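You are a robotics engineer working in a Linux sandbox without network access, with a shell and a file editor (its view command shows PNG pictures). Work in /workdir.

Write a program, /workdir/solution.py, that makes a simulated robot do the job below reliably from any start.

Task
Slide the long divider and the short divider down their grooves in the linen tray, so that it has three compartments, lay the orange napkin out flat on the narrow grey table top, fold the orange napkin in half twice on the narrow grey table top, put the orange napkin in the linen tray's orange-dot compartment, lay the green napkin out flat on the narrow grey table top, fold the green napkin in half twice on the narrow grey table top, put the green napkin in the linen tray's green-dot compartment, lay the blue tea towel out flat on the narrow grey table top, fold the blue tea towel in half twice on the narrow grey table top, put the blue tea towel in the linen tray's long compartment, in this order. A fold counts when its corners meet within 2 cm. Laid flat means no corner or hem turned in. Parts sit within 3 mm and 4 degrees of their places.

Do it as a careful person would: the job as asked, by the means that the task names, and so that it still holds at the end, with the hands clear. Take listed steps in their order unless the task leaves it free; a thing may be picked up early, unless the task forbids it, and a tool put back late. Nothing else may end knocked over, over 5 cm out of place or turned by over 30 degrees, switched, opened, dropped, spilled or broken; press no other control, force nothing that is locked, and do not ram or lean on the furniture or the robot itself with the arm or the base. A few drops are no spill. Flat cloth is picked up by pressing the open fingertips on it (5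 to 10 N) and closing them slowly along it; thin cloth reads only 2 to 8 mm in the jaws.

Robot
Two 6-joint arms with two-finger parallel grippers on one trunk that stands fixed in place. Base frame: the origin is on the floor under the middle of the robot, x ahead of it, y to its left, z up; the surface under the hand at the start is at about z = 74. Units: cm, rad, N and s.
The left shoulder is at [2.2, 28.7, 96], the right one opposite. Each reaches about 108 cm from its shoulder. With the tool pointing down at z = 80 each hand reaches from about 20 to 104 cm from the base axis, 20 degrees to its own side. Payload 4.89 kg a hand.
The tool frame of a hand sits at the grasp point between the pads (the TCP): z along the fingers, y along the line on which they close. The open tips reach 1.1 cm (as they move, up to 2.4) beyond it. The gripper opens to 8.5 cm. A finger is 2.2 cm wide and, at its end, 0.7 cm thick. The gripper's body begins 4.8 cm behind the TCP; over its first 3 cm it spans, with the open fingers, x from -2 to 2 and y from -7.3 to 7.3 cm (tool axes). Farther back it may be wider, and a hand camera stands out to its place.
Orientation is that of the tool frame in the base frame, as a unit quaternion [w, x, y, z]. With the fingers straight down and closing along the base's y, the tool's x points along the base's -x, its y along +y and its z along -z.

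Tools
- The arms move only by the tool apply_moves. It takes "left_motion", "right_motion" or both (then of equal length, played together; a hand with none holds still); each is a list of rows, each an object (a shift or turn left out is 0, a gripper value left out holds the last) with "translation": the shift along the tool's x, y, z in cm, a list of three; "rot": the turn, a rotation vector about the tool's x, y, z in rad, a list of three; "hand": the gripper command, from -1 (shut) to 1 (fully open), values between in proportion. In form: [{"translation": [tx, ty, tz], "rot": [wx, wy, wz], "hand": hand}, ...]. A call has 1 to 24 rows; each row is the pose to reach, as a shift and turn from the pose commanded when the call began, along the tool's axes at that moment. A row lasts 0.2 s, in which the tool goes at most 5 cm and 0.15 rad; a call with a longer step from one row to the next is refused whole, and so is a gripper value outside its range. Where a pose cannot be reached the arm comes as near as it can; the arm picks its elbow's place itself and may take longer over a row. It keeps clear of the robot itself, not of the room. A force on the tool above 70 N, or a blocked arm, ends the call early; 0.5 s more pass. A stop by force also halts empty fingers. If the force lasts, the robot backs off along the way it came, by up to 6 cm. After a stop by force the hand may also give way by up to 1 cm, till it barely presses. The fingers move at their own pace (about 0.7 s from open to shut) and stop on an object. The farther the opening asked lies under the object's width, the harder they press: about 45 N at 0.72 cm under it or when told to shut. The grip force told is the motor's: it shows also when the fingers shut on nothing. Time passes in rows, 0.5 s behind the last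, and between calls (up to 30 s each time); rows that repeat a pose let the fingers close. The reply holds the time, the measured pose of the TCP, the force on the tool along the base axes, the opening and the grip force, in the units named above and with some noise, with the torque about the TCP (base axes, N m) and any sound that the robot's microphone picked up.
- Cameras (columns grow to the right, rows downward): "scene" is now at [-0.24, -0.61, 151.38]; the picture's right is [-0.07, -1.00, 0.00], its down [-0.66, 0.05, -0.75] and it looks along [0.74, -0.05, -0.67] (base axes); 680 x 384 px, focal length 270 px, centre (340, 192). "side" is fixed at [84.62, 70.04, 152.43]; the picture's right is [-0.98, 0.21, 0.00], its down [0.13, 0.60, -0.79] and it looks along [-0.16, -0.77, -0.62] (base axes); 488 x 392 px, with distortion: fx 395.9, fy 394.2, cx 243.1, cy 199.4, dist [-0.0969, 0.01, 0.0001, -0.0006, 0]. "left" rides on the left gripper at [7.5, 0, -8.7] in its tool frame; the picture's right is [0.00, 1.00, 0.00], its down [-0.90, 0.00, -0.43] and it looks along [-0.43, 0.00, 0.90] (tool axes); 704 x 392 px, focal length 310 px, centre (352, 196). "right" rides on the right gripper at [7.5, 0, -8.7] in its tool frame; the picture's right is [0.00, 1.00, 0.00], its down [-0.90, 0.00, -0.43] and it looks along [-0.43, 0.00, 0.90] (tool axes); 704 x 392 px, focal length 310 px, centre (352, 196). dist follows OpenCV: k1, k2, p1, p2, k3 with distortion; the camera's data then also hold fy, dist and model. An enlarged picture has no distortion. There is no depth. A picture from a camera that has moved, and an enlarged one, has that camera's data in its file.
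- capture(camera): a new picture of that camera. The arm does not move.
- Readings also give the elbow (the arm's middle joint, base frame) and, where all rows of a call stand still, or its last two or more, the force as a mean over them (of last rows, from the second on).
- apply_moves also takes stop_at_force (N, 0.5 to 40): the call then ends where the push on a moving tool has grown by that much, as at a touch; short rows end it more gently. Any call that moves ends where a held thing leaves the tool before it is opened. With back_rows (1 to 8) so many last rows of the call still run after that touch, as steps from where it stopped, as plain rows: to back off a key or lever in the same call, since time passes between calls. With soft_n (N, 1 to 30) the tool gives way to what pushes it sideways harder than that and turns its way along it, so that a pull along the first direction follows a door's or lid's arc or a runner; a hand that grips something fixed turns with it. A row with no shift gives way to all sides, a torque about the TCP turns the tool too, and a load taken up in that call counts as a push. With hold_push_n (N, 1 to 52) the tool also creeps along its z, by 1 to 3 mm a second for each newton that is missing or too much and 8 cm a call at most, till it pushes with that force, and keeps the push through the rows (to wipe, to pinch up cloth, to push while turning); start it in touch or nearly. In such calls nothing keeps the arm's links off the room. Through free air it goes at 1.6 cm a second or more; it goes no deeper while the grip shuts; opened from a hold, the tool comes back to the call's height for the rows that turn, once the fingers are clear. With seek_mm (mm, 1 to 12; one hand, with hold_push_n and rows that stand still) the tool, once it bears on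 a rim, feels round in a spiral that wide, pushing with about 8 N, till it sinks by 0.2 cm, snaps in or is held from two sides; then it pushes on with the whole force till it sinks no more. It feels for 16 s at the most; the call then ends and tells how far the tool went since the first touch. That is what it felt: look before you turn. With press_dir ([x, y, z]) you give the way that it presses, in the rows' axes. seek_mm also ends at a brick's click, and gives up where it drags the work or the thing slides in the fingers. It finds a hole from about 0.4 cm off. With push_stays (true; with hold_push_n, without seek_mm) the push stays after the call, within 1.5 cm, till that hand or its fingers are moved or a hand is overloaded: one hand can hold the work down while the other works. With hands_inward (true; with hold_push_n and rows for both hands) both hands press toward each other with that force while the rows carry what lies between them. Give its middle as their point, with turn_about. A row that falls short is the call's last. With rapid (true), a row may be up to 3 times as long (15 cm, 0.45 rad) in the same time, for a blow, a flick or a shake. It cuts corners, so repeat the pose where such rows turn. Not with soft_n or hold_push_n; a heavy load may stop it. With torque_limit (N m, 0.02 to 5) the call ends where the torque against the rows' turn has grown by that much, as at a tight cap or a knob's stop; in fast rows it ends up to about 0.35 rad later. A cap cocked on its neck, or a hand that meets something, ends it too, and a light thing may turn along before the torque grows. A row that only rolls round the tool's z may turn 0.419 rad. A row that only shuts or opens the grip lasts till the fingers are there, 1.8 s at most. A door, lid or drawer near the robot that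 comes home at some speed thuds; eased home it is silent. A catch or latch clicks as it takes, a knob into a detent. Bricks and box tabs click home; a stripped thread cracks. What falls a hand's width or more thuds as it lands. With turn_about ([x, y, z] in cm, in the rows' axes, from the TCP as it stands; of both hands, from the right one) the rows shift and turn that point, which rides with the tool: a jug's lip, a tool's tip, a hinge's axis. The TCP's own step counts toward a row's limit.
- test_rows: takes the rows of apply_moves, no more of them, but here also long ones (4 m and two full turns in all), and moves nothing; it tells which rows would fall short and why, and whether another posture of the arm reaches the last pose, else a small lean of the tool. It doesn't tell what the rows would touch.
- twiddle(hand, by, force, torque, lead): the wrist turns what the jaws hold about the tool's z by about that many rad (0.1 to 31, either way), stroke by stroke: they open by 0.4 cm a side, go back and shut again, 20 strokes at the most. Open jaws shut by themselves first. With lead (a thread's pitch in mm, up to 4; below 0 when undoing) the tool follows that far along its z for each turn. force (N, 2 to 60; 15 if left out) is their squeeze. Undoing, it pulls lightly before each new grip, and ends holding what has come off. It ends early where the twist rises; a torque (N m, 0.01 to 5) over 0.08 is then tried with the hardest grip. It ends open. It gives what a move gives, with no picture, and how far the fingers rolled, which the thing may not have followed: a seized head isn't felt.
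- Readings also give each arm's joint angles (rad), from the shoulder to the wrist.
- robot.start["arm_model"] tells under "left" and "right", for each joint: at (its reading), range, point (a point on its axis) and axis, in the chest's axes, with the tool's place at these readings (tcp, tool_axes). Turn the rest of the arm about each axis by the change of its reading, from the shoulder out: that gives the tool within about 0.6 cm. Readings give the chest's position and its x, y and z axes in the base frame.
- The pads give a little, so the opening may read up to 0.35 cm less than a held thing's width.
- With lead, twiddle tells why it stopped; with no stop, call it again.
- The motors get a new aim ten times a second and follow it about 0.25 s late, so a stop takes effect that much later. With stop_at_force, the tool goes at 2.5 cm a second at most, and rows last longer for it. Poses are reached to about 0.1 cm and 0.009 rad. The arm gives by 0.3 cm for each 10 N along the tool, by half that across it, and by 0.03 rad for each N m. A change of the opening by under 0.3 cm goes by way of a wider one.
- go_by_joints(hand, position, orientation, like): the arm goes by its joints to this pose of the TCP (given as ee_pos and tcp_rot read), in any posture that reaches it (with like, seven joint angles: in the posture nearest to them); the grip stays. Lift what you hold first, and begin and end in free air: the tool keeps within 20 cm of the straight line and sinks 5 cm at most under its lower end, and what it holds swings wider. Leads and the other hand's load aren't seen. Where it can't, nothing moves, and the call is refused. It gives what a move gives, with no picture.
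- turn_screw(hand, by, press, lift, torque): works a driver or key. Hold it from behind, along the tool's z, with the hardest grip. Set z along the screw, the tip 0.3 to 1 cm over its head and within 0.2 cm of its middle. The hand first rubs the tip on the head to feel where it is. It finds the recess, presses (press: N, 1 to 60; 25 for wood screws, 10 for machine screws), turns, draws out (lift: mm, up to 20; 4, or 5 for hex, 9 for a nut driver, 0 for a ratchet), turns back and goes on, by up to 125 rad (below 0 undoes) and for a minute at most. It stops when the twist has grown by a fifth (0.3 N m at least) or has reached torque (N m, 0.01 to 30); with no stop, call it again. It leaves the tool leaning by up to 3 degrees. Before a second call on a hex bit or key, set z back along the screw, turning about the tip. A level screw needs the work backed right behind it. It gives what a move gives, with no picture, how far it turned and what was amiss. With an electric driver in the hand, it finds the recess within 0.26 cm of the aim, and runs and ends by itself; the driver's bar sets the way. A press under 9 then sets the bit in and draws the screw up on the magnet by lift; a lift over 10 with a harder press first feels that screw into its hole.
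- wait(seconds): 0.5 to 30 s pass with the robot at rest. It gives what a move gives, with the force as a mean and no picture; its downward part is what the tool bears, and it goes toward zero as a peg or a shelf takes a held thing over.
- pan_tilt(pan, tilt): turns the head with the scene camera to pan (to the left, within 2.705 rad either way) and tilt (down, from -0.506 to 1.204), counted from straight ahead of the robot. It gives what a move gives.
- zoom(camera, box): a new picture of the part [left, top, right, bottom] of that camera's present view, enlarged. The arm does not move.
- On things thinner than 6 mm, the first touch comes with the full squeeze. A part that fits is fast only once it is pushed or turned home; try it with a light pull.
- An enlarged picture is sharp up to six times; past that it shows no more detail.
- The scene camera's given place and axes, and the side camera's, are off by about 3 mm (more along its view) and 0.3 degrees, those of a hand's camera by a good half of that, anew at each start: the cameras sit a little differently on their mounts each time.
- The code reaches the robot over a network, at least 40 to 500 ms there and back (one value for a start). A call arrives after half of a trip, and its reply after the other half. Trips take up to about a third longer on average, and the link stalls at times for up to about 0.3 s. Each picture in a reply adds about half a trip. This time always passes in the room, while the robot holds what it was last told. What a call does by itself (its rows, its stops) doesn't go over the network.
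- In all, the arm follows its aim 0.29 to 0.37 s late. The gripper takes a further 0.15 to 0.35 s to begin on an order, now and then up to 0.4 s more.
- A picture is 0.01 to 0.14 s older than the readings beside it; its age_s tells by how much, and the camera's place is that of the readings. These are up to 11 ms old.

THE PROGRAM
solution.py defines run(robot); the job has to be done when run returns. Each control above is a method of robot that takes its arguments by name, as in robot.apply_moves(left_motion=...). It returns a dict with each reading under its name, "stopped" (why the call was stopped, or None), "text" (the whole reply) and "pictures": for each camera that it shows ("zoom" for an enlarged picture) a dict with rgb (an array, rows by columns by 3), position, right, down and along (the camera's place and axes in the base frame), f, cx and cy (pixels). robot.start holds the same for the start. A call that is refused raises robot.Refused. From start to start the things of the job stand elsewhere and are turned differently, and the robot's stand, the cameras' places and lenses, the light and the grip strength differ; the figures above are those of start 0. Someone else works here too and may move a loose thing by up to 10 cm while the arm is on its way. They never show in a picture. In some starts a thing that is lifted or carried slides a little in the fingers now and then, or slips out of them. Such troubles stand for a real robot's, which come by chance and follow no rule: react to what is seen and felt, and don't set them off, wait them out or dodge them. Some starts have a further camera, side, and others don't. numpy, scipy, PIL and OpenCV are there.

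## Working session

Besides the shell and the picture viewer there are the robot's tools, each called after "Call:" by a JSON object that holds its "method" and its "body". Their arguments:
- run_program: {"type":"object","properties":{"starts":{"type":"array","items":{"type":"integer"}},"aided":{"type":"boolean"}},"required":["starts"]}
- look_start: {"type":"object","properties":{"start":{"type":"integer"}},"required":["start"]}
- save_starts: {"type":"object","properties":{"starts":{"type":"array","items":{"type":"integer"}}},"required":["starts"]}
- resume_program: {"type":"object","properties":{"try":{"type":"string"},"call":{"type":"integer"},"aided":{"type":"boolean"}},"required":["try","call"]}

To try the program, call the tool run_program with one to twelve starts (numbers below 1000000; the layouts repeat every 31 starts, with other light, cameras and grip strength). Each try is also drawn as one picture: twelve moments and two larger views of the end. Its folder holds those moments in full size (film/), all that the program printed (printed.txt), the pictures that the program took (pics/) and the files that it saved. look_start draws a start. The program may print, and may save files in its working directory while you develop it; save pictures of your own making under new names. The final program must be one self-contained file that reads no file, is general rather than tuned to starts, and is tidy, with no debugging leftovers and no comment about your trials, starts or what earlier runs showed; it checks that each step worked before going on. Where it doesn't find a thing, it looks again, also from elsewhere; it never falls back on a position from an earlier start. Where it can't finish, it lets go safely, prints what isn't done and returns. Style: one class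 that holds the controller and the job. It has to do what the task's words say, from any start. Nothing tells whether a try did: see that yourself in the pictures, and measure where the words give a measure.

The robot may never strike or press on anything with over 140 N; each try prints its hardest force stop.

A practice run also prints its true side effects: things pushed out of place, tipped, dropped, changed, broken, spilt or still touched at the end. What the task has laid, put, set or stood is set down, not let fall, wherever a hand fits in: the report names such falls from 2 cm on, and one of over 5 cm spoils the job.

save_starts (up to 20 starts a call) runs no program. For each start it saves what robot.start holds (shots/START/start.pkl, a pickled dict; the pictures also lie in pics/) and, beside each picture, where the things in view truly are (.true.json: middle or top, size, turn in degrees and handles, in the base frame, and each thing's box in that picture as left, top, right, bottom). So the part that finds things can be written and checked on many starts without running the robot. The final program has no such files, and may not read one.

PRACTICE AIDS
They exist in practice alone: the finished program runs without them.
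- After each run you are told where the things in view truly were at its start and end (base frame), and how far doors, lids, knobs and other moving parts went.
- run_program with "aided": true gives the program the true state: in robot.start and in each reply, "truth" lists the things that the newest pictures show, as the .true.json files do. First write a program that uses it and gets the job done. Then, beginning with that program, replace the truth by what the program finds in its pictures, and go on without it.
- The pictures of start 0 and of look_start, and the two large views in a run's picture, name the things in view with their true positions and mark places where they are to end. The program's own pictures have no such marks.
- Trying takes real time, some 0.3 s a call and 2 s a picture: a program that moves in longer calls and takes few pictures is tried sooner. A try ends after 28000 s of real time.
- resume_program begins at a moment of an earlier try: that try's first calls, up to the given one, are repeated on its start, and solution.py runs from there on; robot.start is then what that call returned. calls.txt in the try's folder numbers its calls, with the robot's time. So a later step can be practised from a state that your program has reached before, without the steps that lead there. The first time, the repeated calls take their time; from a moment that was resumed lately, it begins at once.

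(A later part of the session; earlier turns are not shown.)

```bash
cd /workdir; for k in 0 2 12 11; do echo "== $k"; sed -n '/area/,$p' runs/026_start$k/log.txt | cut -c1-260; done
```

```text
== 0
 157.2   524 c92 p16 area -37.63 11.64 -12.99
 162.0   533 c97 p19 STATE 0 194.81 [18.93, 15.28] [2.61, 5.85, 3.87, 3.19] [[91.8, -8.8, 74.6], [79.3, -14.9, 74.1], [78.8, -23.3, 74.8], [93.7, -21.4, 74.7]]
 162.0   533 c97 p19 hold 1.25 [[77.08, -19.98], [93.46, -22.15]]
 170.4   563 c100 p19 pinch left [77.81, -20.38, 74.92, 1.49, 0.01, -0.41] F [0.84, 0.84, 7.66] gap 0.28 gf 45.0
 170.4   563 c100 p19 pinch right [93.31, -21.46, 74.11, 0.39, -0.01, 0.04] F [0.0, 0.1, 6.25] gap 0.15 gf 45.0
 178.4   603 c103 p19 stretched True 25.26 [0.18, 0.15] [-2.5, 2.5]
 178.4   605 c104 p20 lay ['left', 'right'] 14.8 79.2
 192.1   658 c112 p24 STATE 1 349.0 [18.97, 31.75] [1.13, 8.35, 11.64, 2.82] [[66.6, -4.9, 74.1], [78.7, -27.1, 74.1], [84.4, -23.8, 74.6], [85.5, 3.5, 75.7]]
 192.1   658 c112 p24 hold 3.59 [[67.25, -6.59], [77.95, -25.48]]
 200.4   675 c115 p24 pinch left [67.96, -6.44, 74.1, -1.4, 0.04, 0.01] F [0.33, 0.26, 6.76] gap 0.19 gf 45.1
 200.4   675 c115 p24 pinch right [78.6, -25.22, 74.1, -1.14, 0.05, 0.02] F [-0.21, 0.21, 6.97] gap 0.13 gf 39.3
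 205.7   700 c118 p24 stretched True 23.61 [0.19, 0.13] [-1.3, 2.6]
 205.7   702 c119 p25 lay ['left', 'right'] 26.8 91.2
 220.5   748 c127 p29 STATE 2 728.12 [27.76, 27.6] [2.38, 0.75, 0.51, 0.93] [[73.2, 7.7, 74.1], [65.4, -19.0, 74.1], [91.1, -26.3, 75.0], [97.7, -0.8, 74.1]]
 220.5   748 c127 p29 clean 5.75 [[73.46, 7.23], [65.82, -18.93]]
 228.9   769 c130 p29 slid left [63.45, -1.57, 74.09, -0.25, 0.0, 0.0] F [1.3, 0.7, 3.5] gap 0.0 gf 35.6
 228.9   769 c130 p29 slid right [63.39, -24.38, 74.12, 0.54, 0.0, -0.0] F [0.9, 0.6, 4.6] gap 0.02 gf 36.1
 231.5   776 c133 p31 forward [[85.69, -0.11], [59.44, 1.63], [58.64, -25.42], [85.93, -26.0]] sides [27.6, 27.6] [26.31, 27.3] [[59.4, 2.0, 74.1], [58.7, -25.6, 74.0], [85.5, -26.4, 75.0], [85.3, 0.3, 74.1]]
 231.5   776 c133 p31 TROUBLE the orange napkin does not come to the table's edge
 233.6   781 c136 p33 STATE 3 663.31 [27.7, 27.38] [2.03, 3.44, 0.57, 0.71] [[59.4, 2.0, 74.1], [58.7, -25.6, 74.0], [85.5, -26.4, 75.0], [85.3, 0.3, 74.1]]
 233.6   781 c136 p33 hold 3.52 [[62.2, -25.35], [84.27, -26.01]]
 242.6   797 c139 p33 pinch left [62.32, -24.84, 74.09, -0.04, 0.01, 0.04] F [0.28, -0.21, 6.65] gap 0.14 gf 44.9
 242.6   797 c139 p33 pinch right [84.13, -25.36, 74.29, -0.04, -0.2, 0.05] F [0.16, -0.31, 6.37] gap 0.04 gf 26.8
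 243.8   801 c140 p33    STOP stopped in row 3 (right hand): the held thing left the tool; the commanded pose is now the measured one
 251.9   828 c144 p34 lay ['left'] 36.4 87.12
 262.1   858 c149 p36 STATE 4 287.94 [33.01, 15.6] [1.13, 1.39, 9.55, 11.01] [[55.8, -4.6, 71.4], [64.9, -22.6, 74.7], [86.7, -14.7, 75.5], [87.7, -12.3, 74.1]]
 262.1   858 c149 p36 grab right True
 272.4   878 c153 p36 slid right [88.71, -12.98, 74.15, 0.4, -0.0, 0.0] F [-0.9, 0.2, 4.1] gap 0.0 gf 36.0
 275.8   886 c156 p38 STATE 5 308.06 [34.41, 15.86] [1.29, 0.52, 10.2, 10.91] [[62.6, -3.0, 74.9], [64.1, -8.8, 74.2], [94.5, -14.1, 75.0], [94.1, -11.2, 74.1]]
 275.8   886 c156 p38 hold 3.78 [[62.64, -4.04], [71.76, -20.95]]
 283.9   909 c159 p38 pinch left [63.24, -4.79, 74.17, 0.75, 0.04, -0.04] F [1.57, -2.92, 6.5] gap 0.21 gf 44.8
 283.9   909 c159 p38 pinch right [72.22, -20.39, 74.18, -1.05, 0.04, 0.03] F [-1.17, 2.59, 6.99] gap 0.21 gf 44.6
 288.9   931 c162 p38 stretched True 17.88 [0.2, 0.21] [-4.8, 4.5]
 288.9   932 c163 p39 lay ['left', 'right'] 23.6 88.0
 304.0   989 c171 p43 STATE 6 633.31 [24.53, 27.56] [1.99, 1.0, 1.03, 2.05] [[88.0, 0.9, 75.5], [65.1, -1.7, 74.1], [69.4, -28.3, 75.3], [90.9, -24.1, 75.2]]
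 304.0   989 c171 p43 clean 5.44 [[65.36, -1.97], [70.02, -28.32]]
 311.4  1010 c174 p43 slid left [63.43, -1.79, 74.11, -0.48, 0.0, -0.0] F [1.3, -0.8, 2.4] gap 0.0 gf 36.5
 311.4  1010 c174 p43 slid right [63.45, -24.16, 74.11, 0.32, 0.0, 0.0] F [1.2, -0.3, 4.0] gap 0.02 gf 36.2
 314.1  1018 c177 p45 forward [[82.72, -0.7], [59.02, 0.05], [59.76, -26.94], [82.58, -25.88]] sides [24.34, 24.34] [23.71, 22.84] [[82.3, -0.3, 75.4], [59.0, 0.2, 74.0], [59.7, -26.8, 75.3], [82.0, -25.9, 75.0]]
 314.1  1018 c177 p45 TROUBLE the orange napkin does not come to the table's edge
 316.2  1023 c180 p47 STATE 7 546.81 [24.2, 27.62] [1.85, 5.98, 0.87, 1.54] [[82.3, -0.3, 75.4], [59.0, 0.2, 74.0], [59.7, -26.8, 75.3], [82.0, -25.9, 75.0]]
 316.2  1023 c180 p47 grab right True
 326.0  1039 c184 p47 slid right [84.23, -11.31, 74.14, 0.39, 0.0, 0.0] F [-0.5, -0.6, 5.2] gap 0.0 gf 36.4
 329.6  1048 c187 p49 STATE 8 642.0 [24.87, 27.25] [1.95, 1.22, 0.93, 1.81] [[85.2, 0.4, 75.5], [62.0, 0.5, 74.1], [62.9, -26.2, 75.3], [85.1, -25.2, 75.0]]
 329.6  1048 c187 p49 clean 5.32 [[62.38, 0.2], [63.41, -26.21]]
 336.3  1064 c190 p49 slid left [63.45, -1.96, 74.09, -0.42, 0.0, 0.0] F [0.6, 0.3, 3.0] gap 0.0 gf 36.4
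 336.3  1064 c190 p49 slid right [63.52, -23.98, 74.1, 0.38, 0.01, 0.01] F [2.1, 0.4, 5.1] gap 0.0 gf 33.8
 339.1  1072 c193 p51 forward [[82.34, 0.18], [58.76, 0.04], [60.2, -26.65], [82.84, -25.0]] sides [24.46, 24.46] [23.58, 22.7] [[81.9, 0.5, 75.4], [58.7, 0.3, 73.6], [60.0, -26.5, 75.3], [82.3, -25.0, 75.0]]
 339.1  1072 c193 p51 TROUBLE the orange napkin does not come to the table's edge
 341.1  1077 c196 p53 STATE 9 621.56 [24.66, 27.43] [1.93, 2.5, 0.93, 1.64] [[81.9, 0.5, 75.4], [58.7, 0.3, 73.6], [60.0, -26.5, 75.3], [82.3, -25.0, 75.0]]
 341.1  1077 c196 p53 grab left True
 350.1  1094 c200 p53 slid left [84.75, -13.47, 74.35, -0.41, 0.19, -0.14] F [-0.8, 0.0, 4.6] gap 0.01 gf 36.1
 353.2  1102 c203 p55 STATE 10 642.0 [24.72, 27.33] [1.87, 1.26, 0.97, 1.59] [[85.6, 0.5, 75.5], [62.5, -0.2, 74.1], [64.2, -26.8, 75.3], [86.4, -25.1, 75.0]]
 353.2  1102 c203 p55 clean 5.07 [[62.67, -0.62], [64.75, -26.8]]
 359.9  1117 c206 p55 slid left [63.44, -2.03, 74.11, -0.44, 0.0, -0.01] F [1.3, 0.3, 2.8] gap 0.0 gf 36.1
 359.9  1117 c206 p55 slid right [63.47, -23.96, 74.12, 0.36, -0.0, 0.01] F [1.0, -0.1, 4.5] gap 0.03 gf 36.1
 362.6  1126 c209 p57 forward [[82.91, -0.48], [59.18, 0.2], [59.97, -26.75], [82.7, -25.63]] sides [24.38, 24.38] [23.75, 22.76] [[82.5, -0.2, 75.4], [59.2, 0.4, 74.1], [59.7, -26.5, 75.3], [82.1, -25.7, 75.0]]
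 362.6  1126 c209 p57 TROUBLE the orange napkin does not come to the table's edge
 364.7  1130 c212 p59 STATE 11 644.62 [24.71, 27.39] [2.12, 1.09, 0.88, 1.65] [[82.5, -0.2, 75.4], [59.2, 0.4, 74.1], [59.7, -26.5, 75.3], [82.1, -25.7, 75.0]]
 364.7  1130 c212 p59 grab left True
 373.7  1145 c216 p59 slid left [84.78, -13.12, 74.34, -0.4, 0.18, -0.12] F [-0.3, -0.5, 3.5] gap 0.0 gf 36.0
 377.6  1156 c219 p61 STATE 12 641.5 [24.75, 27.36] [2.13, 1.2, 1.03, 1.6] [[86.3, -0.2, 75.5], [63.2, 0.2, 74.1], [63.7, -26.5, 75.3], [86.0, -25.8, 75.1]]
 377.6  1156 c219 p61 Traceback (most recent call last):
  File "solution.py", line 1462, in run
    shape=b.flatten(cloth,y,at)
  File "solution.py", line 1221, in flatten
    self.budget()
    ~~~~~~~~~~~^^
  File "solution.py", line 1401, in _budget
    if time.time()-self.t0>getattr(self,'limit',1e9): raise OutOfTime()
                                                      ^^^^^^^^^^^^^^^^^
<run_path>.OutOfTime

== 2
 174.9   537 c96 p16 area -38.63 11.75 -13.44
 180.2   547 c101 p19 STATE 0 225.88 [20.42, 15.08] [1.75, 3.39, 3.72, 4.26] [[92.5, -9.7, 74.4], [74.6, -14.9, 74.2], [77.5, -23.4, 75.7], [93.8, -20.7, 74.5]]
 180.2   547 c101 p19 hold 1.24 [[94.95, -19.19], [82.42, -10.83]]
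 189.5   569 c104 p19 pinch left [82.35, -11.56, 74.3, -0.55, 0.15, -0.15] F [-0.87, 0.3, 5.99] gap 0.16 gf 21.1
 189.5   569 c104 p19 pinch right [94.49, -18.8, 74.28, 1.13, 0.05, 0.19] F [-0.1, -0.62, 4.41] gap 0.02 gf 11.0
 199.2   608 c109 p20 lay ['left'] 38.0 86.81
 210.9   646 c114 p22 STATE 1 289.06 [30.9, 16.31] [12.03, 6.5, 1.4, 0.75] [[87.3, -13.3, 75.9], [58.6, -10.4, 73.3], [57.1, -20.7, 67.2], [87.3, -14.4, 74.7]]
 210.9   646 c114 p22 hold 3.16 [[87.93, -13.69], [65.25, -3.62]]
 221.1   669 c117 p22 pinch left [65.12, -4.23, 74.1, -0.37, -0.01, -0.04] F [0.25, 0.52, 6.77] gap 0.0 gf 15.8
 221.1   669 c117 p22 pinch right [87.34, -13.57, 74.16, 1.5, -0.03, 0.0] F [-0.58, 0.29, 6.96] gap 0.0 gf 17.1
 222.5   675 c118 p22    STOP stopped in row 3 (left hand): the held thing left the tool; the commanded pose is now the measured one
 226.5   684 c121 p24 STATE 2 295.56 [31.31, 16.01] [11.5, 7.26, 1.74, 0.53] [[87.1, -12.3, 75.0], [58.7, -11.4, 73.8], [57.4, -20.2, 68.0], [87.3, -14.8, 75.1]]
 226.5   684 c121 p24 hold 1.91 [[88.17, -13.79], [67.0, -3.43]]
 235.4   703 c124 p24 pinch left [66.87, -4.05, 74.09, -0.41, -0.01, -0.04] F [-0.36, -0.26, 6.73] gap 0.16 gf 20.9
 235.4   703 c124 p24 pinch right [87.74, -13.55, 74.16, 1.14, -0.03, 0.01] F [0.08, 0.01, 6.64] gap 0.16 gf 20.9
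 241.4   729 c127 p24 stretched True 23.68 [0.16, 0.16] [-1.9, 2.1]
 241.4   732 c128 p25 lay ['left', 'right'] 25.2 89.6
 256.9   780 c136 p29 STATE 3 733.81 [27.69, 27.65] [0.82, 0.49, 1.38, 0.6] [[66.6, 3.1, 74.1], [64.8, -24.4, 74.1], [91.2, -26.2, 75.3], [94.3, 0.0, 74.1]]
 256.9   780 c136 p29 clean 5.66 [[66.85, 2.77], [65.32, -23.93]]
 264.9   795 c139 p29 slid left [63.49, -2.31, 74.09, -0.37, 0.01, -0.0] F [0.8, 0.4, 3.5] gap 0.0 gf 17.2
 264.9   795 c139 p29 slid right [63.49, -24.6, 74.11, 0.43, 0.01, 0.01] F [0.9, 0.3, 4.9] gap 0.0 gf 11.7
 267.7   803 c142 p31 forward [[87.32, -0.64], [60.07, 0.85], [59.39, -26.35], [86.41, -27.43]] sides [27.94, 27.94] [27.28, 27.05] [[59.8, 0.9, 74.1], [59.2, -26.7, 74.0], [86.1, -27.1, 75.3], [87.7, -0.7, 74.1]]
 267.7   803 c142 p31 TROUBLE the orange napkin does not come to the table's edge
 270.4   808 c145 p33 STATE 4 739.75 [27.83, 27.54] [0.83, 0.52, 0.86, 0.54] [[59.8, 0.9, 74.1], [59.2, -26.7, 74.0], [86.1, -27.1, 75.3], [87.7, -0.7, 74.1]]
 278.6   824 c150 p35 slid left [63.44, -2.08, 74.13, -0.39, 0.0, 0.0] F [0.3, 1.1, 1.4] gap 0.0 gf 16.9
 278.6   824 c150 p35 slid right [63.39, -24.81, 74.14, 0.41, 0.01, -0.0] F [-0.6, -0.1, -0.7] gap 0.0 gf 16.2
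 281.6   832 c153 p37 forward [[86.8, -0.52], [59.5, 0.52], [59.14, -26.42], [86.18, -27.34]] sides [27.5, 27.22] [27.32, 27.06] [[59.2, 0.7, 74.0], [59.0, -26.8, 73.9], [85.9, -26.9, 75.3], [87.0, -0.4, 74.1]]
 288.5   843 c156 p37 slid left [63.47, -2.14, 74.18, -0.39, 0.0, 0.0] F [0.2, -0.8, -0.1] gap 0.0 gf 16.2
 288.5   843 c156 p37 slid right [63.49, -24.73, 74.27, 0.41, 0.01, -0.0] F [-0.1, 0.5, 0.3] gap 0.01 gf 15.4
 291.3   850 c159 p39 forward [[86.84, -0.57], [59.52, 0.55], [59.14, -26.36], [86.18, -27.24]] sides [27.32, 27.06] [27.34, 27.06] [[59.2, 0.7, 74.0], [59.0, -26.8, 73.9], [85.9, -26.9, 75.3], [87.0, -0.4, 74.1]]
 291.3   850 c159 p39 Traceback (most recent call last):
  File "solution.py", line 1464, in run
    shape=b.fold(cloth,shape.cloth_corners(),y)
  File "solution.py", line 1265, in fold
    corners = self.bring_forward(cloth, corners, y)
  File "solution.py", line 1081, in bring_forward
    raise Trouble(f"the {cloth.name} does not come to the table's edge")
<run_path>.Trouble: the orange napkin does not come to the table's edge

== 12
 177.1   485 c92 p16 area -50.12 1.51 -24.31
 182.7   495 c97 p19 STATE 0 204.0 [38.37, 18.94] [12.49, 14.27, 0.53, 0.83] [[80.6, -23.9, 74.8], [83.0, -32.8, 75.7], [97.3, -32.6, 75.3], [99.1, -23.3, 74.6]]
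 182.7   495 c97 p19 grab right False
 200.8   518 c101 p19 pinch right [87.08, -73.37, 74.76, -0.52, -0.0, 0.02] F [1.4, -3.77, 7.3] gap 6.87 gf 0.6
 207.0   530 c105 p21 STATE 1 203.12 [38.12, 19.04] [12.54, 14.43, 0.43, 0.82] [[80.6, -23.9, 74.8], [83.0, -32.8, 75.7], [97.3, -32.6, 75.3], [99.1, -23.3, 74.6]]
 207.0   530 c105 p21 grab right False
 225.4   554 c109 p21 pinch right [87.08, -73.09, 74.87, -0.52, -0.01, 0.01] F [1.01, 1.29, 7.9] gap 5.62 gf 2.9
 231.5   564 c113 p23 STATE 2 203.88 [38.23, 19.01] [12.44, 14.43, 0.51, 0.86] [[80.6, -23.9, 74.8], [83.0, -32.8, 75.7], [97.3, -32.6, 75.3], [99.1, -23.3, 74.6]]
 231.5   564 c113 p23 grab right False
 249.8   588 c117 p23 pinch right [86.97, -73.26, 74.75, -0.52, -0.0, 0.01] F [-1.89, -1.99, 7.64] gap 6.89 gf 2.0
 256.0   601 c121 p25 STATE 3 205.44 [38.35, 18.98] [12.35, 14.45, 0.5, 0.94] [[80.6, -23.9, 74.8], [83.0, -32.8, 75.7], [97.3, -32.6, 75.3], [99.1, -23.3, 74.6]]
 256.0   601 c121 p25 grab right False
 274.4   627 c125 p25 pinch right [87.09, -73.12, 74.97, -0.52, -0.01, 0.0] F [0.48, 0.31, 8.23] gap 5.42 gf 3.5
 280.6   637 c129 p27 STATE 4 204.31 [38.3, 18.84] [12.18, 14.28, 0.41, 0.72] [[80.6, -23.9, 74.8], [83.0, -32.8, 75.7], [97.3, -32.6, 75.3], [99.1, -23.3, 74.6]]
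 280.6   637 c129 p27 grab right False
 299.2   665 c133 p27 pinch right [87.07, -73.11, 74.98, -0.52, -0.01, 0.01] F [0.17, 0.25, 8.29] gap 5.37 gf 3.3
 305.2   675 c137 p29 STATE 5 205.06 [38.29, 18.94] [12.44, 14.29, 0.41, 0.79] [[80.6, -23.9, 74.8], [83.0, -32.8, 75.7], [97.3, -32.6, 75.3], [99.1, -23.3, 74.6]]
 305.2   675 c137 p29 grab right False
 314.6   683 c139 p29    STOP stopped in row 14 (right hand): the force on the tool passed its limit at 70 N (the readings are from after the stop); the commanded pose is
 314.6   683 c139 p29 Traceback (most recent call last):
  File "solution.py", line 1462, in run
    shape=b.flatten(cloth,y,at)
  File "solution.py", line 1253, in flatten
    self.pinch({hand: within_reach(hand, pose(shape.centre, TABLE_Z, arm_bearing(hand, shape.centre)))}, 6)
    ~~~~~~~~~~^^^^^^^^^^^^^^^^^^^^^^^^^^^^^^^^^^^^^^^^^^^^^^^^^^^^^^^^^^^^^^^^^^^^^^^^^^^^^^^^^^^^^^^^^^^^^
  File "solution.py", line 1423, in _pinch2
    return _pinch(self,grasps,*a)
  File "solution.py", line 1017, in pinch
    self.travel(gap, **{hand: shifted(near, dz=2.5) for hand, near in low.items()})
    ~~~~~~~~~~~^^^^^^^^^^^^^^^^^^^^^^^^^^^^^^^^^^^^^^^^^^^^^^^^^^^^^^^^^^^^^^^^^^^^
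  File "solution.py", line 695, in travel
    self.move(**routes)
    ~~~~~~~~~^^^^^^^^^^
  File "solution.py", line 679, in move
    raise Trouble(stopped)
<run_path>.Trouble: stopped in row 14 (right hand): the force on the tool passed its limit at 70 N (the readings are from after the stop); the commanded pose is now the measured one

== 11
 153.5   519 c95 p16 area -45.9 6.78 -19.56
 158.4   527 c100 p19 STATE 0 233.88 [19.5, 16.9] [3.47, 2.79, 4.82, 3.82] [[96.4, -19.1, 74.1], [81.8, -22.1, 74.5], [83.9, -32.1, 74.9], [100.0, -32.4, 74.5]]
 158.4   527 c100 p19 grab right False
 171.1   559 c104 p19 pinch right [92.63, -27.25, 74.12, 0.01, 0.01, 0.0] F [-0.19, 0.26, 7.39] gap 0.23 gf 35.3
 177.8   599 c109 p20 lay ['right'] 16.0 81.7
 188.7   641 c114 p22 STATE 1 281.0 [25.63, 14.47] [3.59, 3.88, 1.23, 1.7] [[70.8, -9.6, 74.1], [65.1, -23.0, 76.1], [89.5, -24.8, 74.9], [87.8, -12.5, 74.1]]
 188.7   641 c114 p22 hold 2.83 [[89.39, -25.22], [72.15, -10.76]]
 196.3   662 c117 p22 pinch left [71.87, -11.37, 74.1, -0.55, -0.02, -0.04] F [-0.19, -0.5, 6.59] gap 0.15 gf 36.1
 196.3   662 c117 p22 pinch right [89.06, -24.76, 74.13, 0.81, -0.02, 0.03] F [-0.55, 0.61, 6.53] gap 0.13 gf 35.6
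 203.3   695 c120 p22 stretched True 28.49 [0.15, 0.13] [-1.9, 1.3]
 203.3   696 c121 p23 lay ['left', 'right'] 18.4 82.8
 217.0   743 c129 p27 STATE 2 545.5 [26.24, 28.13] [0.63, 2.13, 0.88, 11.19] [[86.0, -4.0, 74.1], [63.0, -16.5, 75.7], [74.0, -40.0, 74.1], [86.6, -33.2, 74.2]]
 217.0   743 c129 p27 hold 3.82 [[63.53, -16.66], [73.46, -38.23]]
 225.7   762 c132 p27 pinch left [64.15, -16.98, 74.1, -1.93, 0.04, -0.02] F [0.63, -0.14, 6.68] gap 0.15 gf 36.1
 225.7   762 c132 p27 pinch right [74.12, -37.9, 74.11, -1.16, 0.04, 0.02] F [0.48, 0.9, 6.98] gap 0.2 gf 36.3
 230.7   785 c135 p27 stretched True 23.53 [0.15, 0.2] [-2.0, 2.3]
 230.7   786 c136 p28 lay ['left', 'right'] 22.8 87.2
 245.9   838 c144 p32 STATE 3 724.19 [27.82, 27.3] [1.28, 1.02, 0.95, 0.58] [[66.4, -3.5, 74.1], [63.3, -30.6, 74.1], [89.5, -33.6, 75.2], [93.2, -7.9, 74.5]]
 253.3   856 c149 p34 slid left [63.42, -8.35, 74.08, -0.34, 0.0, -0.0] F [0.6, 0.5, 5.2] gap 0.0 gf 29.3
 253.3   856 c149 p34 slid right [63.42, -30.74, 74.1, 0.45, -0.0, 0.0] F [1.5, 0.2, 5.1] gap 0.0 gf 29.0
 255.9   863 c152 p36 forward [[86.29, -6.02], [59.01, -5.92], [59.37, -32.3], [86.47, -32.31]] sides [26.7, 27.07] [27.28, 27.09] [[86.2, -6.1, 74.5], [58.9, -5.8, 74.1], [59.3, -32.7, 74.0], [86.0, -32.7, 75.1]]
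 266.0   884 c156 p36 edge left [61.1, -7.19, 72.52, -1.65, 1.06, -0.14] F [6.48, 0.63, -51.16] gap 3.35 gf 35.7
 266.0   884 c156 p36 edge right [61.15, -31.05, 72.53, 1.64, 1.06, 0.14] F [1.95, -5.18, -39.36] gap 3.42 gf 35.6
 269.1   895 c157 p36 Traceback (most recent call last):
  File "solution.py", line 1464, in run
    shape=b.fold(cloth,shape.cloth_corners(),y)
  File "solution.py", line 1270, in fold
    raise Trouble(f"the {cloth.name} is not in the fingers")
<run_path>.Trouble: the orange napkin is not in the fingers
```

```bash
cd /workdir; for k in 1 8 4 16 24; do echo "== $k"; sed -n '/area/,$p' runs/026_start$k/log.txt | grep -v "^    \|^  File" | cut -c1-230; done
```

```text
== 1
 200.4   541 c117 p16 area -41.84 38.24 -1.8
 206.2   554 c122 p19 STATE 0 293.56 [25.62, 16.74] [7.66, 2.68, 3.61, 3.7] [[78.4, 12.4, 74.9], [78.5, 0.8, 77.1], [96.5, -3.5, 74.1], [93.7, 11.6, 74.8]]
 206.2   554 c122 p19 hold 0.91 [[78.02, 11.52], [96.52, -3.24]]
 215.3   579 c125 p19 pinch left [78.61, 11.42, 74.29, 1.52, 0.05, -0.0] F [-0.38, -0.06, 7.03] gap 0.23 gf 31.5
 215.3   579 c125 p19 pinch right [97.0, -2.59, 74.68, 0.09, 0.4, 0.08] F [-0.47, 0.94, 5.79] gap 0.2 gf 31.4
 228.2   630 c129 p19 stretched True 48.86 [0.23, 0.17] [-3.0, 2.6]
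 228.2   632 c130 p20 lay ['left', 'right'] 20.0 84.4
 243.0   683 c139 p24 STATE 1 682.25 [27.42, 39.04] [17.09, 1.84, 3.65, 0.9] [[81.7, 25.2, 74.1], [64.0, -3.3, 74.4], [85.9, -19.3, 74.8], [87.1, 24.1, 74.1]]
 243.0   683 c139 p24 hold 3.1 [[81.72, 25.15], [65.11, -2.21]]
 250.6   702 c142 p24 pinch left [82.24, 24.61, 74.26, 0.64, 0.03, -0.03] F [0.25, -1.26, 7.13] gap 0.3 gf 31.1
 250.6   702 c142 p24 pinch right [65.69, -2.53, 74.14, 0.92, 0.04, -0.03] F [0.0, -0.77, 6.91] gap 0.25 gf 31.9
 256.9   730 c145 p24 stretched True 36.51 [0.29, 0.25] [-2.6, 1.3]
 256.9   732 c146 p25 lay ['left', 'right'] 26.8 91.2
 272.1   788 c155 p29 STATE 2 1229.69 [30.31, 43.48] [5.86, 1.27, 1.25, 0.83] [[70.7, 24.8, 74.1], [65.1, -17.0, 74.1], [94.4, -21.1, 74.7], [92.4, 20.2, 74.1]]
 272.1   788 c155 p29 hold 4.27 [[70.68, 23.31], [65.32, -17.0]]
 280.0   804 c158 p29 pinch left [71.4, 23.08, 74.12, 1.39, 0.05, -0.01] F [0.24, -0.95, 6.46] gap 0.23 gf 31.9
 280.0   804 c158 p29 pinch right [65.99, -16.59, 74.1, -1.12, 0.05, 0.02] F [0.77, 1.12, 6.73] gap 0.25 gf 31.7
 285.7   826 c161 p29 stretched True 40.6 [0.23, 0.25] [-2.4, 2.1]
 285.7   827 c162 p30 lay ['left', 'right'] 26.0 90.4
 301.2   883 c171 p34 STATE 3 1253.31 [30.29, 43.54] [1.17, 1.2, 0.8, 4.1] [[92.9, 19.4, 75.0], [64.2, 17.1, 75.0], [69.0, -26.3, 74.3], [93.3, -22.0, 75.5]]
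 301.2   883 c171 p34 clean 5.73 [[64.56, 17.15], [69.12, -25.7]]
 308.2   899 c174 p34 slid left [63.53, 17.55, 74.15, -0.46, 0.01, -0.0] F [1.5, 0.3, 4.1] gap 0.0 gf 25.5
 308.2   899 c174 p34 slid right [63.48, -21.2, 74.12, 0.35, 0.01, 0.0] F [1.5, -0.1, 3.6] gap 0.02 gf 23.1
 310.8   908 c177 p36 forward [[88.2, 19.72], [59.04, 19.51], [59.12, -23.53], [84.51, -23.42]] sides [30.2, 30.2] [29.16, 25.39] [[87.7, 19.5, 75.0], [58.7, 19.1, 75.2], [59.0, -24.1, 73.9], [83.8, -23.0, 75.5]]
 320.8   927 c181 p36 edge left [61.11, 18.23, 72.56, -1.64, 1.06, -0.14] F [7.79, 4.77, -39.78] gap 3.41 gf 32.0
 320.8   927 c181 p36 edge right [60.98, -22.26, 72.59, 1.64, 1.05, 0.15] F [0.14, -3.24, -42.16] gap 3.39 gf 31.5
 321.9   931 c182 p36    STOP stopped in row 2 (right hand): the force on the tool passed its limit at 73 N (the readings are from after the stop); the commanded pose is 
 323.0   934 c183 p36    STOP stopped in row 3 (left hand): the force on the tool passed its limit at 75 N (the readings are from after the stop); the commanded pose is n
 323.0   934 c183 p36 Traceback (most recent call last):
<run_path>.Trouble: stopped in row 3 (left hand): the force on the tool passed its limit at 75 N (the readings are from after the stop); the commanded pose is now the measured one

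== 8
 227.1   675 c112 p16 area -38.87 37.93 -0.47
 233.2   686 c117 p19 STATE 0 229.88 [22.57, 14.56] [2.94, 2.08, 3.94, 5.58] [[100.6, 31.9, 77.1], [85.0, 30.6, 74.6], [87.2, 21.2, 74.6], [105.5, 23.3, 74.1]]
 233.2   686 c117 p19 grab left False
 246.9   722 c121 p19 pinch left [95.43, 26.26, 74.61, -0.02, 0.02, 0.0] F [-0.12, 0.87, 7.59] gap 0.84 gf 24.4
 254.6   765 c126 p20 lay ['left'] 18.4 84.1
 268.0   827 c132 p22 STATE 1 306.81 [24.05, 17.39] [8.16, 0.64, 4.22, 2.57] [[86.8, 3.7, 75.6], [63.0, 3.6, 74.1], [72.4, -10.6, 75.2], [87.4, -4.3, 75.4]]
 268.0   827 c132 p22 hold 2.34 [[63.78, 2.53], [71.7, -9.51]]
 278.6   846 c135 p22 pinch left [64.51, 2.74, 74.12, -1.2, 0.04, 0.01] F [0.21, 0.75, 6.87] gap 0.23 gf 31.6
 278.6   846 c135 p22 pinch right [72.22, -9.12, 74.2, 2.36, 0.03, 0.03] F [-0.2, 0.59, 7.05] gap 0.27 gf 32.3
 284.6   878 c138 p22 stretched True 14.96 [0.23, 0.27] [-1.2, 0.4]
 284.6   880 c139 p23 lay ['left', 'right'] 40.4 97.44
 303.9   949 c148 p27 STATE 2 981.0 [43.84, 24.98] [1.9, 0.53, 0.56, 5.8] [[102.7, 8.5, 75.4], [59.8, 8.4, 74.1], [61.0, -16.5, 74.2], [103.4, -8.4, 74.3]]
 303.9   949 c148 p27 hold 2.98 [[95.56, 8.79], [62.2, 8.29]]
 313.1   966 c151 p27 pinch left [96.01, 8.06, 74.5, -0.03, 0.4, -0.05] F [-1.11, -0.59, 5.52] gap 0.2 gf 32.5
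 313.1   966 c151 p27 pinch right [62.24, 7.76, 74.14, 0.04, 0.01, -0.04] F [-0.46, -1.15, 6.81] gap 0.22 gf 32.0
 319.7   994 c154 p27 stretched True 34.16 [0.26, 0.22] [-1.6, 2.4]
 319.7   996 c155 p28 lay ['left', 'right'] 29.2 93.6
 337.2  1055 c164 p32 STATE 3 1245.62 [30.5, 43.25] [5.01, 1.05, 0.5, 0.34] [[90.9, 23.5, 74.6], [67.7, 24.1, 74.1], [67.3, -19.4, 74.1], [96.7, -19.1, 75.2]]
 337.2  1055 c164 p32 clean 5.73 [[67.89, 23.81], [67.34, -18.94]]
 345.6  1075 c167 p32 slid left [63.54, 18.73, 74.14, -0.39, 0.01, 0.01] F [0.4, 0.1, 4.2] gap 0.0 gf 26.3
 345.6  1075 c167 p32 slid right [63.5, -19.59, 74.14, 0.4, 0.0, 0.0] F [2.1, 1.2, 4.1] gap 0.0 gf 24.3
 348.4  1086 c170 p34 forward [[84.8, 20.55], [60.17, 21.62], [59.39, -21.6], [89.06, -22.22]] sides [30.46, 30.46] [24.65, 29.67] [[83.5, 21.0, 74.6], [60.1, 21.7, 74.1], [59.3, -21.8, 74.1], [88.6, -22.1, 75.2]]
 348.4  1086 c170 p34 TROUBLE the blue tea towel does not come to the table's edge
 351.2  1091 c173 p36 STATE 4 1244.12 [30.09, 43.46] [4.91, 0.68, 0.47, 0.4] [[83.5, 21.0, 74.6], [60.1, 21.7, 74.1], [59.3, -21.8, 74.1], [88.6, -22.1, 75.2]]
 351.2  1091 c173 p36 grab right True
 361.9  1115 c177 p36 slid right [90.21, -0.2, 74.27, 0.4, 0.13, 0.07] F [-1.0, -0.2, 5.3] gap 0.0 gf 26.0
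 365.2  1127 c180 p38 STATE 5 1238.69 [30.0, 43.49] [4.96, 0.73, 1.02, 0.41] [[87.0, 19.6, 74.7], [62.2, 20.9, 74.1], [62.3, -21.6, 74.1], [91.5, -22.0, 75.2]]
 365.2  1127 c180 p38 clean 5.59 [[62.38, 20.58], [62.32, -20.99]]
 372.4  1145 c183 p38 slid left [63.47, 18.09, 74.12, -0.4, 0.01, -0.01] F [1.1, 0.0, 3.6] gap 0.0 gf 25.8
 372.4  1145 c183 p38 slid right [63.44, -19.06, 74.11, 0.4, -0.0, 0.0] F [1.3, -0.7, 3.4] gap 0.0 gf 18.6
 375.4  1167 c186 p40 forward [[85.42, 19.93], [60.47, 20.91], [59.89, -21.36], [89.47, -22.56]] sides [29.8, 29.8] [24.97, 29.6] [[83.8, 20.8, 74.6], [60.3, 20.9, 74.1], [59.8, -21.7, 74.1], [89.1, -22.5, 75.2]]
 375.4  1167 c186 p40 TROUBLE the blue tea towel does not come to the table's edge
 378.3  1174 c189 p42 STATE 6 1239.81 [30.11, 43.63] [4.96, 0.75, 0.9, 0.43] [[83.8, 20.8, 74.6], [60.3, 20.9, 74.1], [59.8, -21.7, 74.1], [89.1, -22.5, 75.2]]
 378.3  1174 c189 p42 Traceback (most recent call last):
<run_path>.OutOfTime

== 4
 191.2   604 c112 p16 area -38.34 20.24 -9.05
 197.6   615 c117 p19 STATE 0 238.44 [24.9, 14.96] [2.0, 4.26, 3.2, 5.16] [[78.6, 34.3, 74.1], [64.0, 24.1, 74.1], [72.0, 11.4, 74.1], [84.4, 20.6, 74.1]]
 197.6   615 c117 p19 hold 1.72 [[72.26, 12.68], [83.11, 31.65]]
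 205.9   641 c120 p19 pinch left [82.69, 31.44, 74.23, -1.16, -0.03, -0.02] F [0.25, 0.57, 6.05] gap 0.15 gf 22.5
 205.9   641 c120 p19 pinch right [71.86, 12.97, 74.13, 1.03, -0.03, 0.03] F [0.18, 0.15, 6.65] gap 0.0 gf 18.7
 207.3   648 c121 p19    STOP stopped in row 3 (right hand): the held thing left the tool; the commanded pose is now the measured one
 217.3   694 c125 p20 lay ['left'] 27.6 89.65
 228.1   735 c130 p22 STATE 1 252.25 [23.48, 15.28] [1.87, 4.3, 2.38, 4.47] [[78.2, 34.3, 74.5], [64.7, 24.1, 74.9], [68.1, 11.7, 74.9], [84.9, 20.4, 74.1]]
 228.1   735 c130 p22 hold 1.85 [[66.57, 13.5], [83.13, 20.05]]
 238.6   761 c133 p22 pinch left [83.09, 20.56, 74.14, -2.79, -0.01, 0.04] F [-0.31, -0.41, 6.64] gap 0.22 gf 22.7
 238.6   761 c133 p22 pinch right [67.15, 13.92, 74.33, -1.2, -0.03, 0.2] F [0.12, -0.41, 6.44] gap 0.26 gf 23.0
 247.0   797 c136 p22 stretched True 25.19 [0.15, 0.25] [-2.2, 1.8]
 247.0   800 c137 p23 lay ['left', 'right'] 22.8 87.2
 262.7   859 c145 p27 STATE 2 551.0 [25.18, 25.92] [1.04, 0.74, 2.35, 6.22] [[88.1, 5.3, 74.1], [64.5, -5.2, 74.8], [76.7, -26.5, 74.1], [93.6, -18.8, 74.1]]
 262.7   859 c145 p27 hold 3.51 [[65.98, -7.33], [76.72, -26.16]]
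 270.8   879 c148 p27 pinch left [66.55, -7.09, 74.3, -1.03, 0.04, 0.01] F [-0.4, 0.21, 7.16] gap 0.54 gf 22.9
 270.8   879 c148 p27 pinch right [77.01, -25.56, 74.1, -0.4, 0.02, 0.04] F [-0.42, 0.64, 6.74] gap 0.14 gf 22.8
 276.4   929 c151 p27 stretched True 24.03 [0.45, 0.14] [-0.7, 1.2]
 276.4   933 c152 p28 lay ['left', 'right'] 22.8 87.2
 290.7  1031 c160 p32 STATE 3 512.94 [27.96, 23.59] [0.29, 6.84, 1.17, 2.26] [[91.2, 4.6, 74.1], [63.5, 4.5, 74.6], [64.1, -22.3, 74.1], [89.6, -21.3, 74.1]]
 290.7  1031 c160 p32 hold 3.78 [[63.6, -7.77], [64.23, -20.57]]
 299.3  1048 c163 p32 pinch left [64.29, -7.82, 74.09, -1.51, 0.04, -0.0] F [-0.2, -0.02, 6.5] gap 0.19 gf 22.3
 299.3  1048 c163 p32 pinch right [64.95, -20.48, 74.11, 1.63, 0.05, 0.01] F [-0.3, 0.31, 6.7] gap 0.14 gf 23.0
 304.7  1092 c166 p32 stretched True 15.2 [0.19, 0.14] [-3.1, 2.5]
 304.7  1093 c167 p33 lay ['left', 'right'] 26.0 90.4
 320.4  1151 c175 p37 STATE 4 655.44 [27.86, 27.23] [9.02, 0.57, 1.67, 1.09] [[90.9, 0.7, 74.1], [66.0, 8.6, 74.1], [67.6, -17.4, 74.1], [93.8, -18.0, 74.5]]
 320.4  1151 c175 p37 Traceback (most recent call last):
<run_path>.OutOfTime

== 16
 195.0   497 c98 p16 area -38.98 20.74 -9.12
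 201.2   509 c103 p19 STATE 0 239.5 [24.64, 14.9] [1.82, 4.28, 3.12, 4.99] [[78.6, 34.2, 74.1], [64.0, 24.1, 74.1], [72.0, 11.4, 74.1], [84.4, 20.6, 74.1]]
 201.2   509 c103 p19 hold 1.72 [[78.12, 32.6], [65.29, 14.13]]
 210.2   536 c106 p19 pinch left [78.68, 32.29, 74.1, 0.97, 0.04, -0.03] F [-0.15, 0.12, 6.89] gap 0.15 gf 25.0
 210.2   536 c106 p19 pinch right [65.86, 14.51, 74.19, -1.12, 0.04, 0.02] F [0.01, -0.3, 6.99] gap 0.27 gf 24.9
 214.8   564 c108 p19    STOP stopped in row 11 (left hand): the held thing left the tool; the commanded pose is now the measured one
 222.3   590 c112 p20 lay ['right'] 34.8 98.32
 234.4   626 c117 p22 STATE 1 244.62 [30.19, 10.88] [1.15, 1.43, 4.45, 4.22] [[73.9, -0.6, 74.1], [74.2, -10.9, 74.1], [100.9, -14.0, 74.1], [100.9, -8.3, 76.0]]
 234.4   626 c117 p22 hold 3.19 [[75.79, -10.81], [98.97, -13.58]]
 243.9   650 c120 p22 pinch left [76.44, -10.24, 74.6, -0.21, 0.4, -0.04] F [0.3, 0.81, 6.52] gap 0.16 gf 24.6
 243.9   650 c120 p22 pinch right [99.46, -13.06, 74.5, 0.02, 0.4, 0.05] F [-1.09, -0.92, 5.66] gap 1.07 gf 24.8
 245.4   659 c121 p22    STOP stopped in row 3 (right hand): the held thing left the tool; the commanded pose is now the measured one
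 253.4   692 c125 p23 lay ['left'] 26.4 89.61
 265.0   730 c130 p25 STATE 2 356.25 [24.77, 17.97] [6.91, 0.74, 1.57, 1.46] [[76.9, -0.2, 75.2], [61.9, -7.7, 74.3], [72.2, -22.7, 74.1], [90.7, -11.0, 74.5]]
 265.0   730 c130 p25 hold 3.73 [[63.18, -9.02], [71.49, -21.06]]
 275.8   749 c133 p25 pinch left [63.87, -8.72, 74.14, -1.05, 0.04, 0.02] F [0.52, 0.58, 6.48] gap 0.25 gf 24.3
 275.8   749 c133 p25 pinch right [72.12, -20.67, 74.1, 2.2, 0.04, 0.02] F [0.32, 0.73, 6.83] gap 0.18 gf 25.6
 281.5   779 c136 p25 stretched True 15.72 [0.25, 0.18] [-1.7, 0.3]
 281.5   781 c137 p26 lay ['left', 'right'] 27.2 91.6
 298.7   844 c145 p30 STATE 3 503.25 [28.16, 18.87] [1.0, 0.68, 1.54, 1.0] [[69.6, 2.8, 74.3], [68.2, -15.4, 75.2], [95.0, -18.8, 74.1], [96.4, -1.1, 75.5]]
 298.7   844 c145 p30 hold 3.64 [[69.7, 1.16], [68.81, -15.43]]
 309.0   864 c148 p30 pinch left [70.37, 0.8, 74.15, -1.71, 0.04, -0.02] F [-0.01, -2.74, 6.59] gap 0.14 gf 22.7
 309.0   864 c148 p30 pinch right [69.3, -14.75, 74.08, -0.79, 0.04, 0.04] F [0.53, 3.17, 6.46] gap 0.15 gf 24.9
 314.5   891 c151 p30 stretched True 16.18 [0.14, 0.15] [-0.2, 0.1]
 314.5   893 c152 p31 lay ['left', 'right'] 23.6 88.0
 330.8   954 c160 p35 STATE 4 494.0 [27.54, 18.78] [0.44, 0.68, 0.58, 1.71] [[92.2, -1.1, 74.2], [64.9, -4.0, 74.4], [66.7, -22.2, 74.4], [93.5, -18.6, 74.1]]
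 330.8   954 c160 p35 hold 4.22 [[65.45, -5.53], [66.93, -20.64]]
 340.6   976 c163 p35 pinch left [66.09, -5.59, 74.17, -1.49, 0.05, -0.0] F [-0.06, -0.19, 7.05] gap 0.19 gf 24.2
 340.6   976 c163 p35 pinch right [67.61, -20.48, 74.11, 1.68, 0.05, 0.0] F [0.07, 0.61, 6.82] gap 0.19 gf 25.0
 346.1  1013 c166 p35 stretched True 15.15 [0.19, 0.19] [-2.1, 2.0]
 346.1  1016 c167 p36 lay ['left', 'right'] 26.8 91.2
 362.7  1109 c175 p40 STATE 5 491.81 [27.62, 19.0] [2.3, 0.68, 1.25, 1.03] [[70.8, 3.3, 74.1], [69.2, -15.0, 74.8], [96.0, -17.9, 74.1], [95.5, -0.2, 75.2]]
 362.7  1109 c175 p40 hold 3.14 [[70.87, 1.48], [69.69, -14.91]]
 372.6  1138 c178 p40 pinch left [71.59, 1.23, 74.14, -1.71, 0.05, -0.01] F [-0.12, -1.31, 7.05] gap 0.2 gf 24.2
 372.6  1138 c178 p40 pinch right [70.23, -14.34, 74.1, -0.84, 0.04, 0.04] F [0.06, 2.52, 6.62] gap 0.19 gf 24.9
 378.6  1181 c181 p40 stretched True 18.2 [0.2, 0.19] [-1.1, 0.6]
 378.6  1184 c182 p41 lay ['left', 'right'] 24.0 88.4
 395.0  1260 c190 p45 STATE 6 482.19 [27.5, 20.0] [1.77, 0.73, 0.6, 3.76] [[93.0, -2.0, 74.7], [67.1, -0.7, 74.1], [67.2, -20.8, 74.6], [90.9, -20.4, 74.6]]
 395.0  1260 c190 p45 Traceback (most recent call last):
<run_path>.OutOfTime

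== 24
 199.1   532 c132 p16 area -53.69 10.99 -21.35
 205.4   543 c137 p19 STATE 0 238.69 [25.06, 14.89] [2.06, 4.36, 3.13, 5.17] [[78.6, 24.3, 74.1], [64.0, 14.1, 74.1], [72.0, 1.4, 74.1], [84.4, 10.6, 74.1]]
 205.4   543 c137 p19 hold 1.76 [[72.28, 2.94], [83.21, 21.89]]
 216.7   587 c140 p19 pinch left [82.74, 21.63, 74.18, -1.18, -0.03, -0.01] F [-0.83, -0.28, 6.97] gap 0.02 gf 15.6
 216.7   587 c140 p19 pinch right [71.81, 3.31, 74.14, 0.97, -0.03, 0.03] F [-0.64, 0.22, 7.04] gap 0.17 gf 28.7
 225.6   630 c145 p20 lay ['right'] 35.6 100.6
 237.5   666 c150 p22 STATE 1 282.06 [37.88, 12.55] [1.85, 1.4, 8.26, 7.88] [[67.4, -13.9, 74.1], [67.4, -13.9, 74.1], [102.8, -23.7, 75.9], [103.5, -20.6, 75.4]]
 237.5   666 c150 p22 hold 2.28 [[67.89, -13.67], [78.52, -26.44]]
 245.0   684 c153 p22 pinch left [68.63, -13.92, 74.13, 1.22, 0.04, -0.01] F [-0.13, 0.54, 6.68] gap 0.02 gf 22.8
 245.0   684 c153 p22 pinch right [78.85, -25.97, 74.23, -0.55, 0.03, 0.04] F [-0.16, -0.13, 7.0] gap 0.18 gf 28.8
 246.1   690 c154 p22    STOP stopped in row 3 (left hand): the held thing left the tool; the commanded pose is now the measured one
 253.4   720 c158 p23 lay ['right'] 18.8 84.5
 264.3   761 c163 p25 STATE 2 197.94 [24.67, 10.41] [2.72, 0.62, 5.47, 1.18] [[85.4, -14.1, 74.2], [62.9, -22.3, 75.5], [72.0, -29.4, 74.1], [87.5, -21.2, 76.7]]
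 264.3   761 c163 p25 hold 2.42 [[85.36, -14.54], [63.28, -22.82]]
 272.2   783 c166 p25 pinch left [85.47, -15.39, 74.61, -0.29, 0.37, -0.15] F [-2.25, -1.3, 6.27] gap 0.21 gf 28.3
 272.2   783 c166 p25 pinch right [64.26, -22.66, 74.11, -1.51, 0.06, 0.0] F [2.67, 0.68, 6.52] gap 1.13 gf 29.0
 277.3   818 c169 p25 stretched True 21.99 [0.21, 0.22] [-5.0, 4.3]
 277.3   819 c170 p26 lay ['left', 'right'] 22.4 86.8
 291.0   877 c178 p30 STATE 3 353.75 [17.98, 36.22] [12.39, 0.64, 0.45, 11.54] [[89.3, -11.5, 74.3], [66.5, -9.9, 75.3], [90.4, -38.3, 74.1], [91.8, -33.7, 74.3]]
 291.0   877 c178 p30 hold 1.85 [[66.87, -10.05], [82.09, -27.81]]
 298.4   898 c181 p30 pinch left [67.51, -10.47, 74.15, 1.06, 0.04, -0.03] F [0.32, -0.87, 7.01] gap 0.19 gf 29.0
 298.4   898 c181 p30 pinch right [82.56, -27.26, 74.14, -0.76, 0.03, 0.03] F [-0.5, 0.67, 6.9] gap 0.29 gf 28.8
 303.2   925 c184 p30 stretched True 23.77 [0.19, 0.25] [-4.1, 3.2]
 303.2   927 c185 p31 lay ['left', 'right'] 16.0 80.4
 316.3   985 c193 p35 STATE 4 319.69 [17.49, 34.81] [1.13, 13.1, 10.1, 3.04] [[79.1, -6.7, 75.8], [79.1, -6.7, 75.8], [76.7, -41.7, 74.1], [82.2, -38.9, 74.1]]
 316.3   985 c193 p35 hold 3.0 [[79.77, -6.89], [66.34, -25.62]]
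 323.2  1007 c196 p35 pinch left [80.08, -7.56, 74.17, 0.33, 0.02, -0.05] F [-0.38, 0.3, 6.66] gap 0.01 gf 22.6
 323.2  1007 c196 p35 pinch right [66.93, -25.96, 74.12, 0.91, 0.04, -0.02] F [0.69, -0.58, 6.82] gap 0.19 gf 29.1
 324.5  1015 c197 p35    STOP stopped in row 3 (left hand): the held thing left the tool; the commanded pose is now the measured one
 332.2  1050 c201 p36 lay ['right'] 32.8 98.5
 343.1  1100 c206 p38 STATE 5 364.62 [32.16, 19.8] [11.41, 11.13, 0.28, 0.77] [[97.6, -16.5, 74.3], [79.9, -10.0, 74.2], [72.0, -32.7, 76.6], [102.0, -22.2, 74.1]]
 343.1  1100 c206 p38 hold 3.6 [[80.86, -9.04], [72.57, -32.18]]
 350.0  1125 c209 p38 pinch left [80.98, -10.03, 74.12, 0.35, 0.01, -0.05] F [-1.44, -2.9, 6.12] gap 0.15 gf 28.7
 350.0  1125 c209 p38 pinch right [73.05, -31.51, 74.15, -0.58, 0.03, 0.04] F [0.53, 2.42, 7.13] gap 0.18 gf 29.0
 354.6  1154 c212 p38 stretched True 22.81 [0.15, 0.18] [-5.6, 7.0]
 354.6  1156 c213 p39 lay ['left', 'right'] 26.0 88.94
 368.8  1225 c221 p43 STATE 6 638.06 [24.46, 27.65] [0.64, 1.36, 0.68, 1.79] [[70.5, -6.9, 74.5], [65.1, -33.2, 74.1], [88.7, -35.9, 74.8], [93.4, -11.4, 75.7]]
 368.8  1225 c221 p43 Traceback (most recent call last):
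<run_path>.OutOfTime
```

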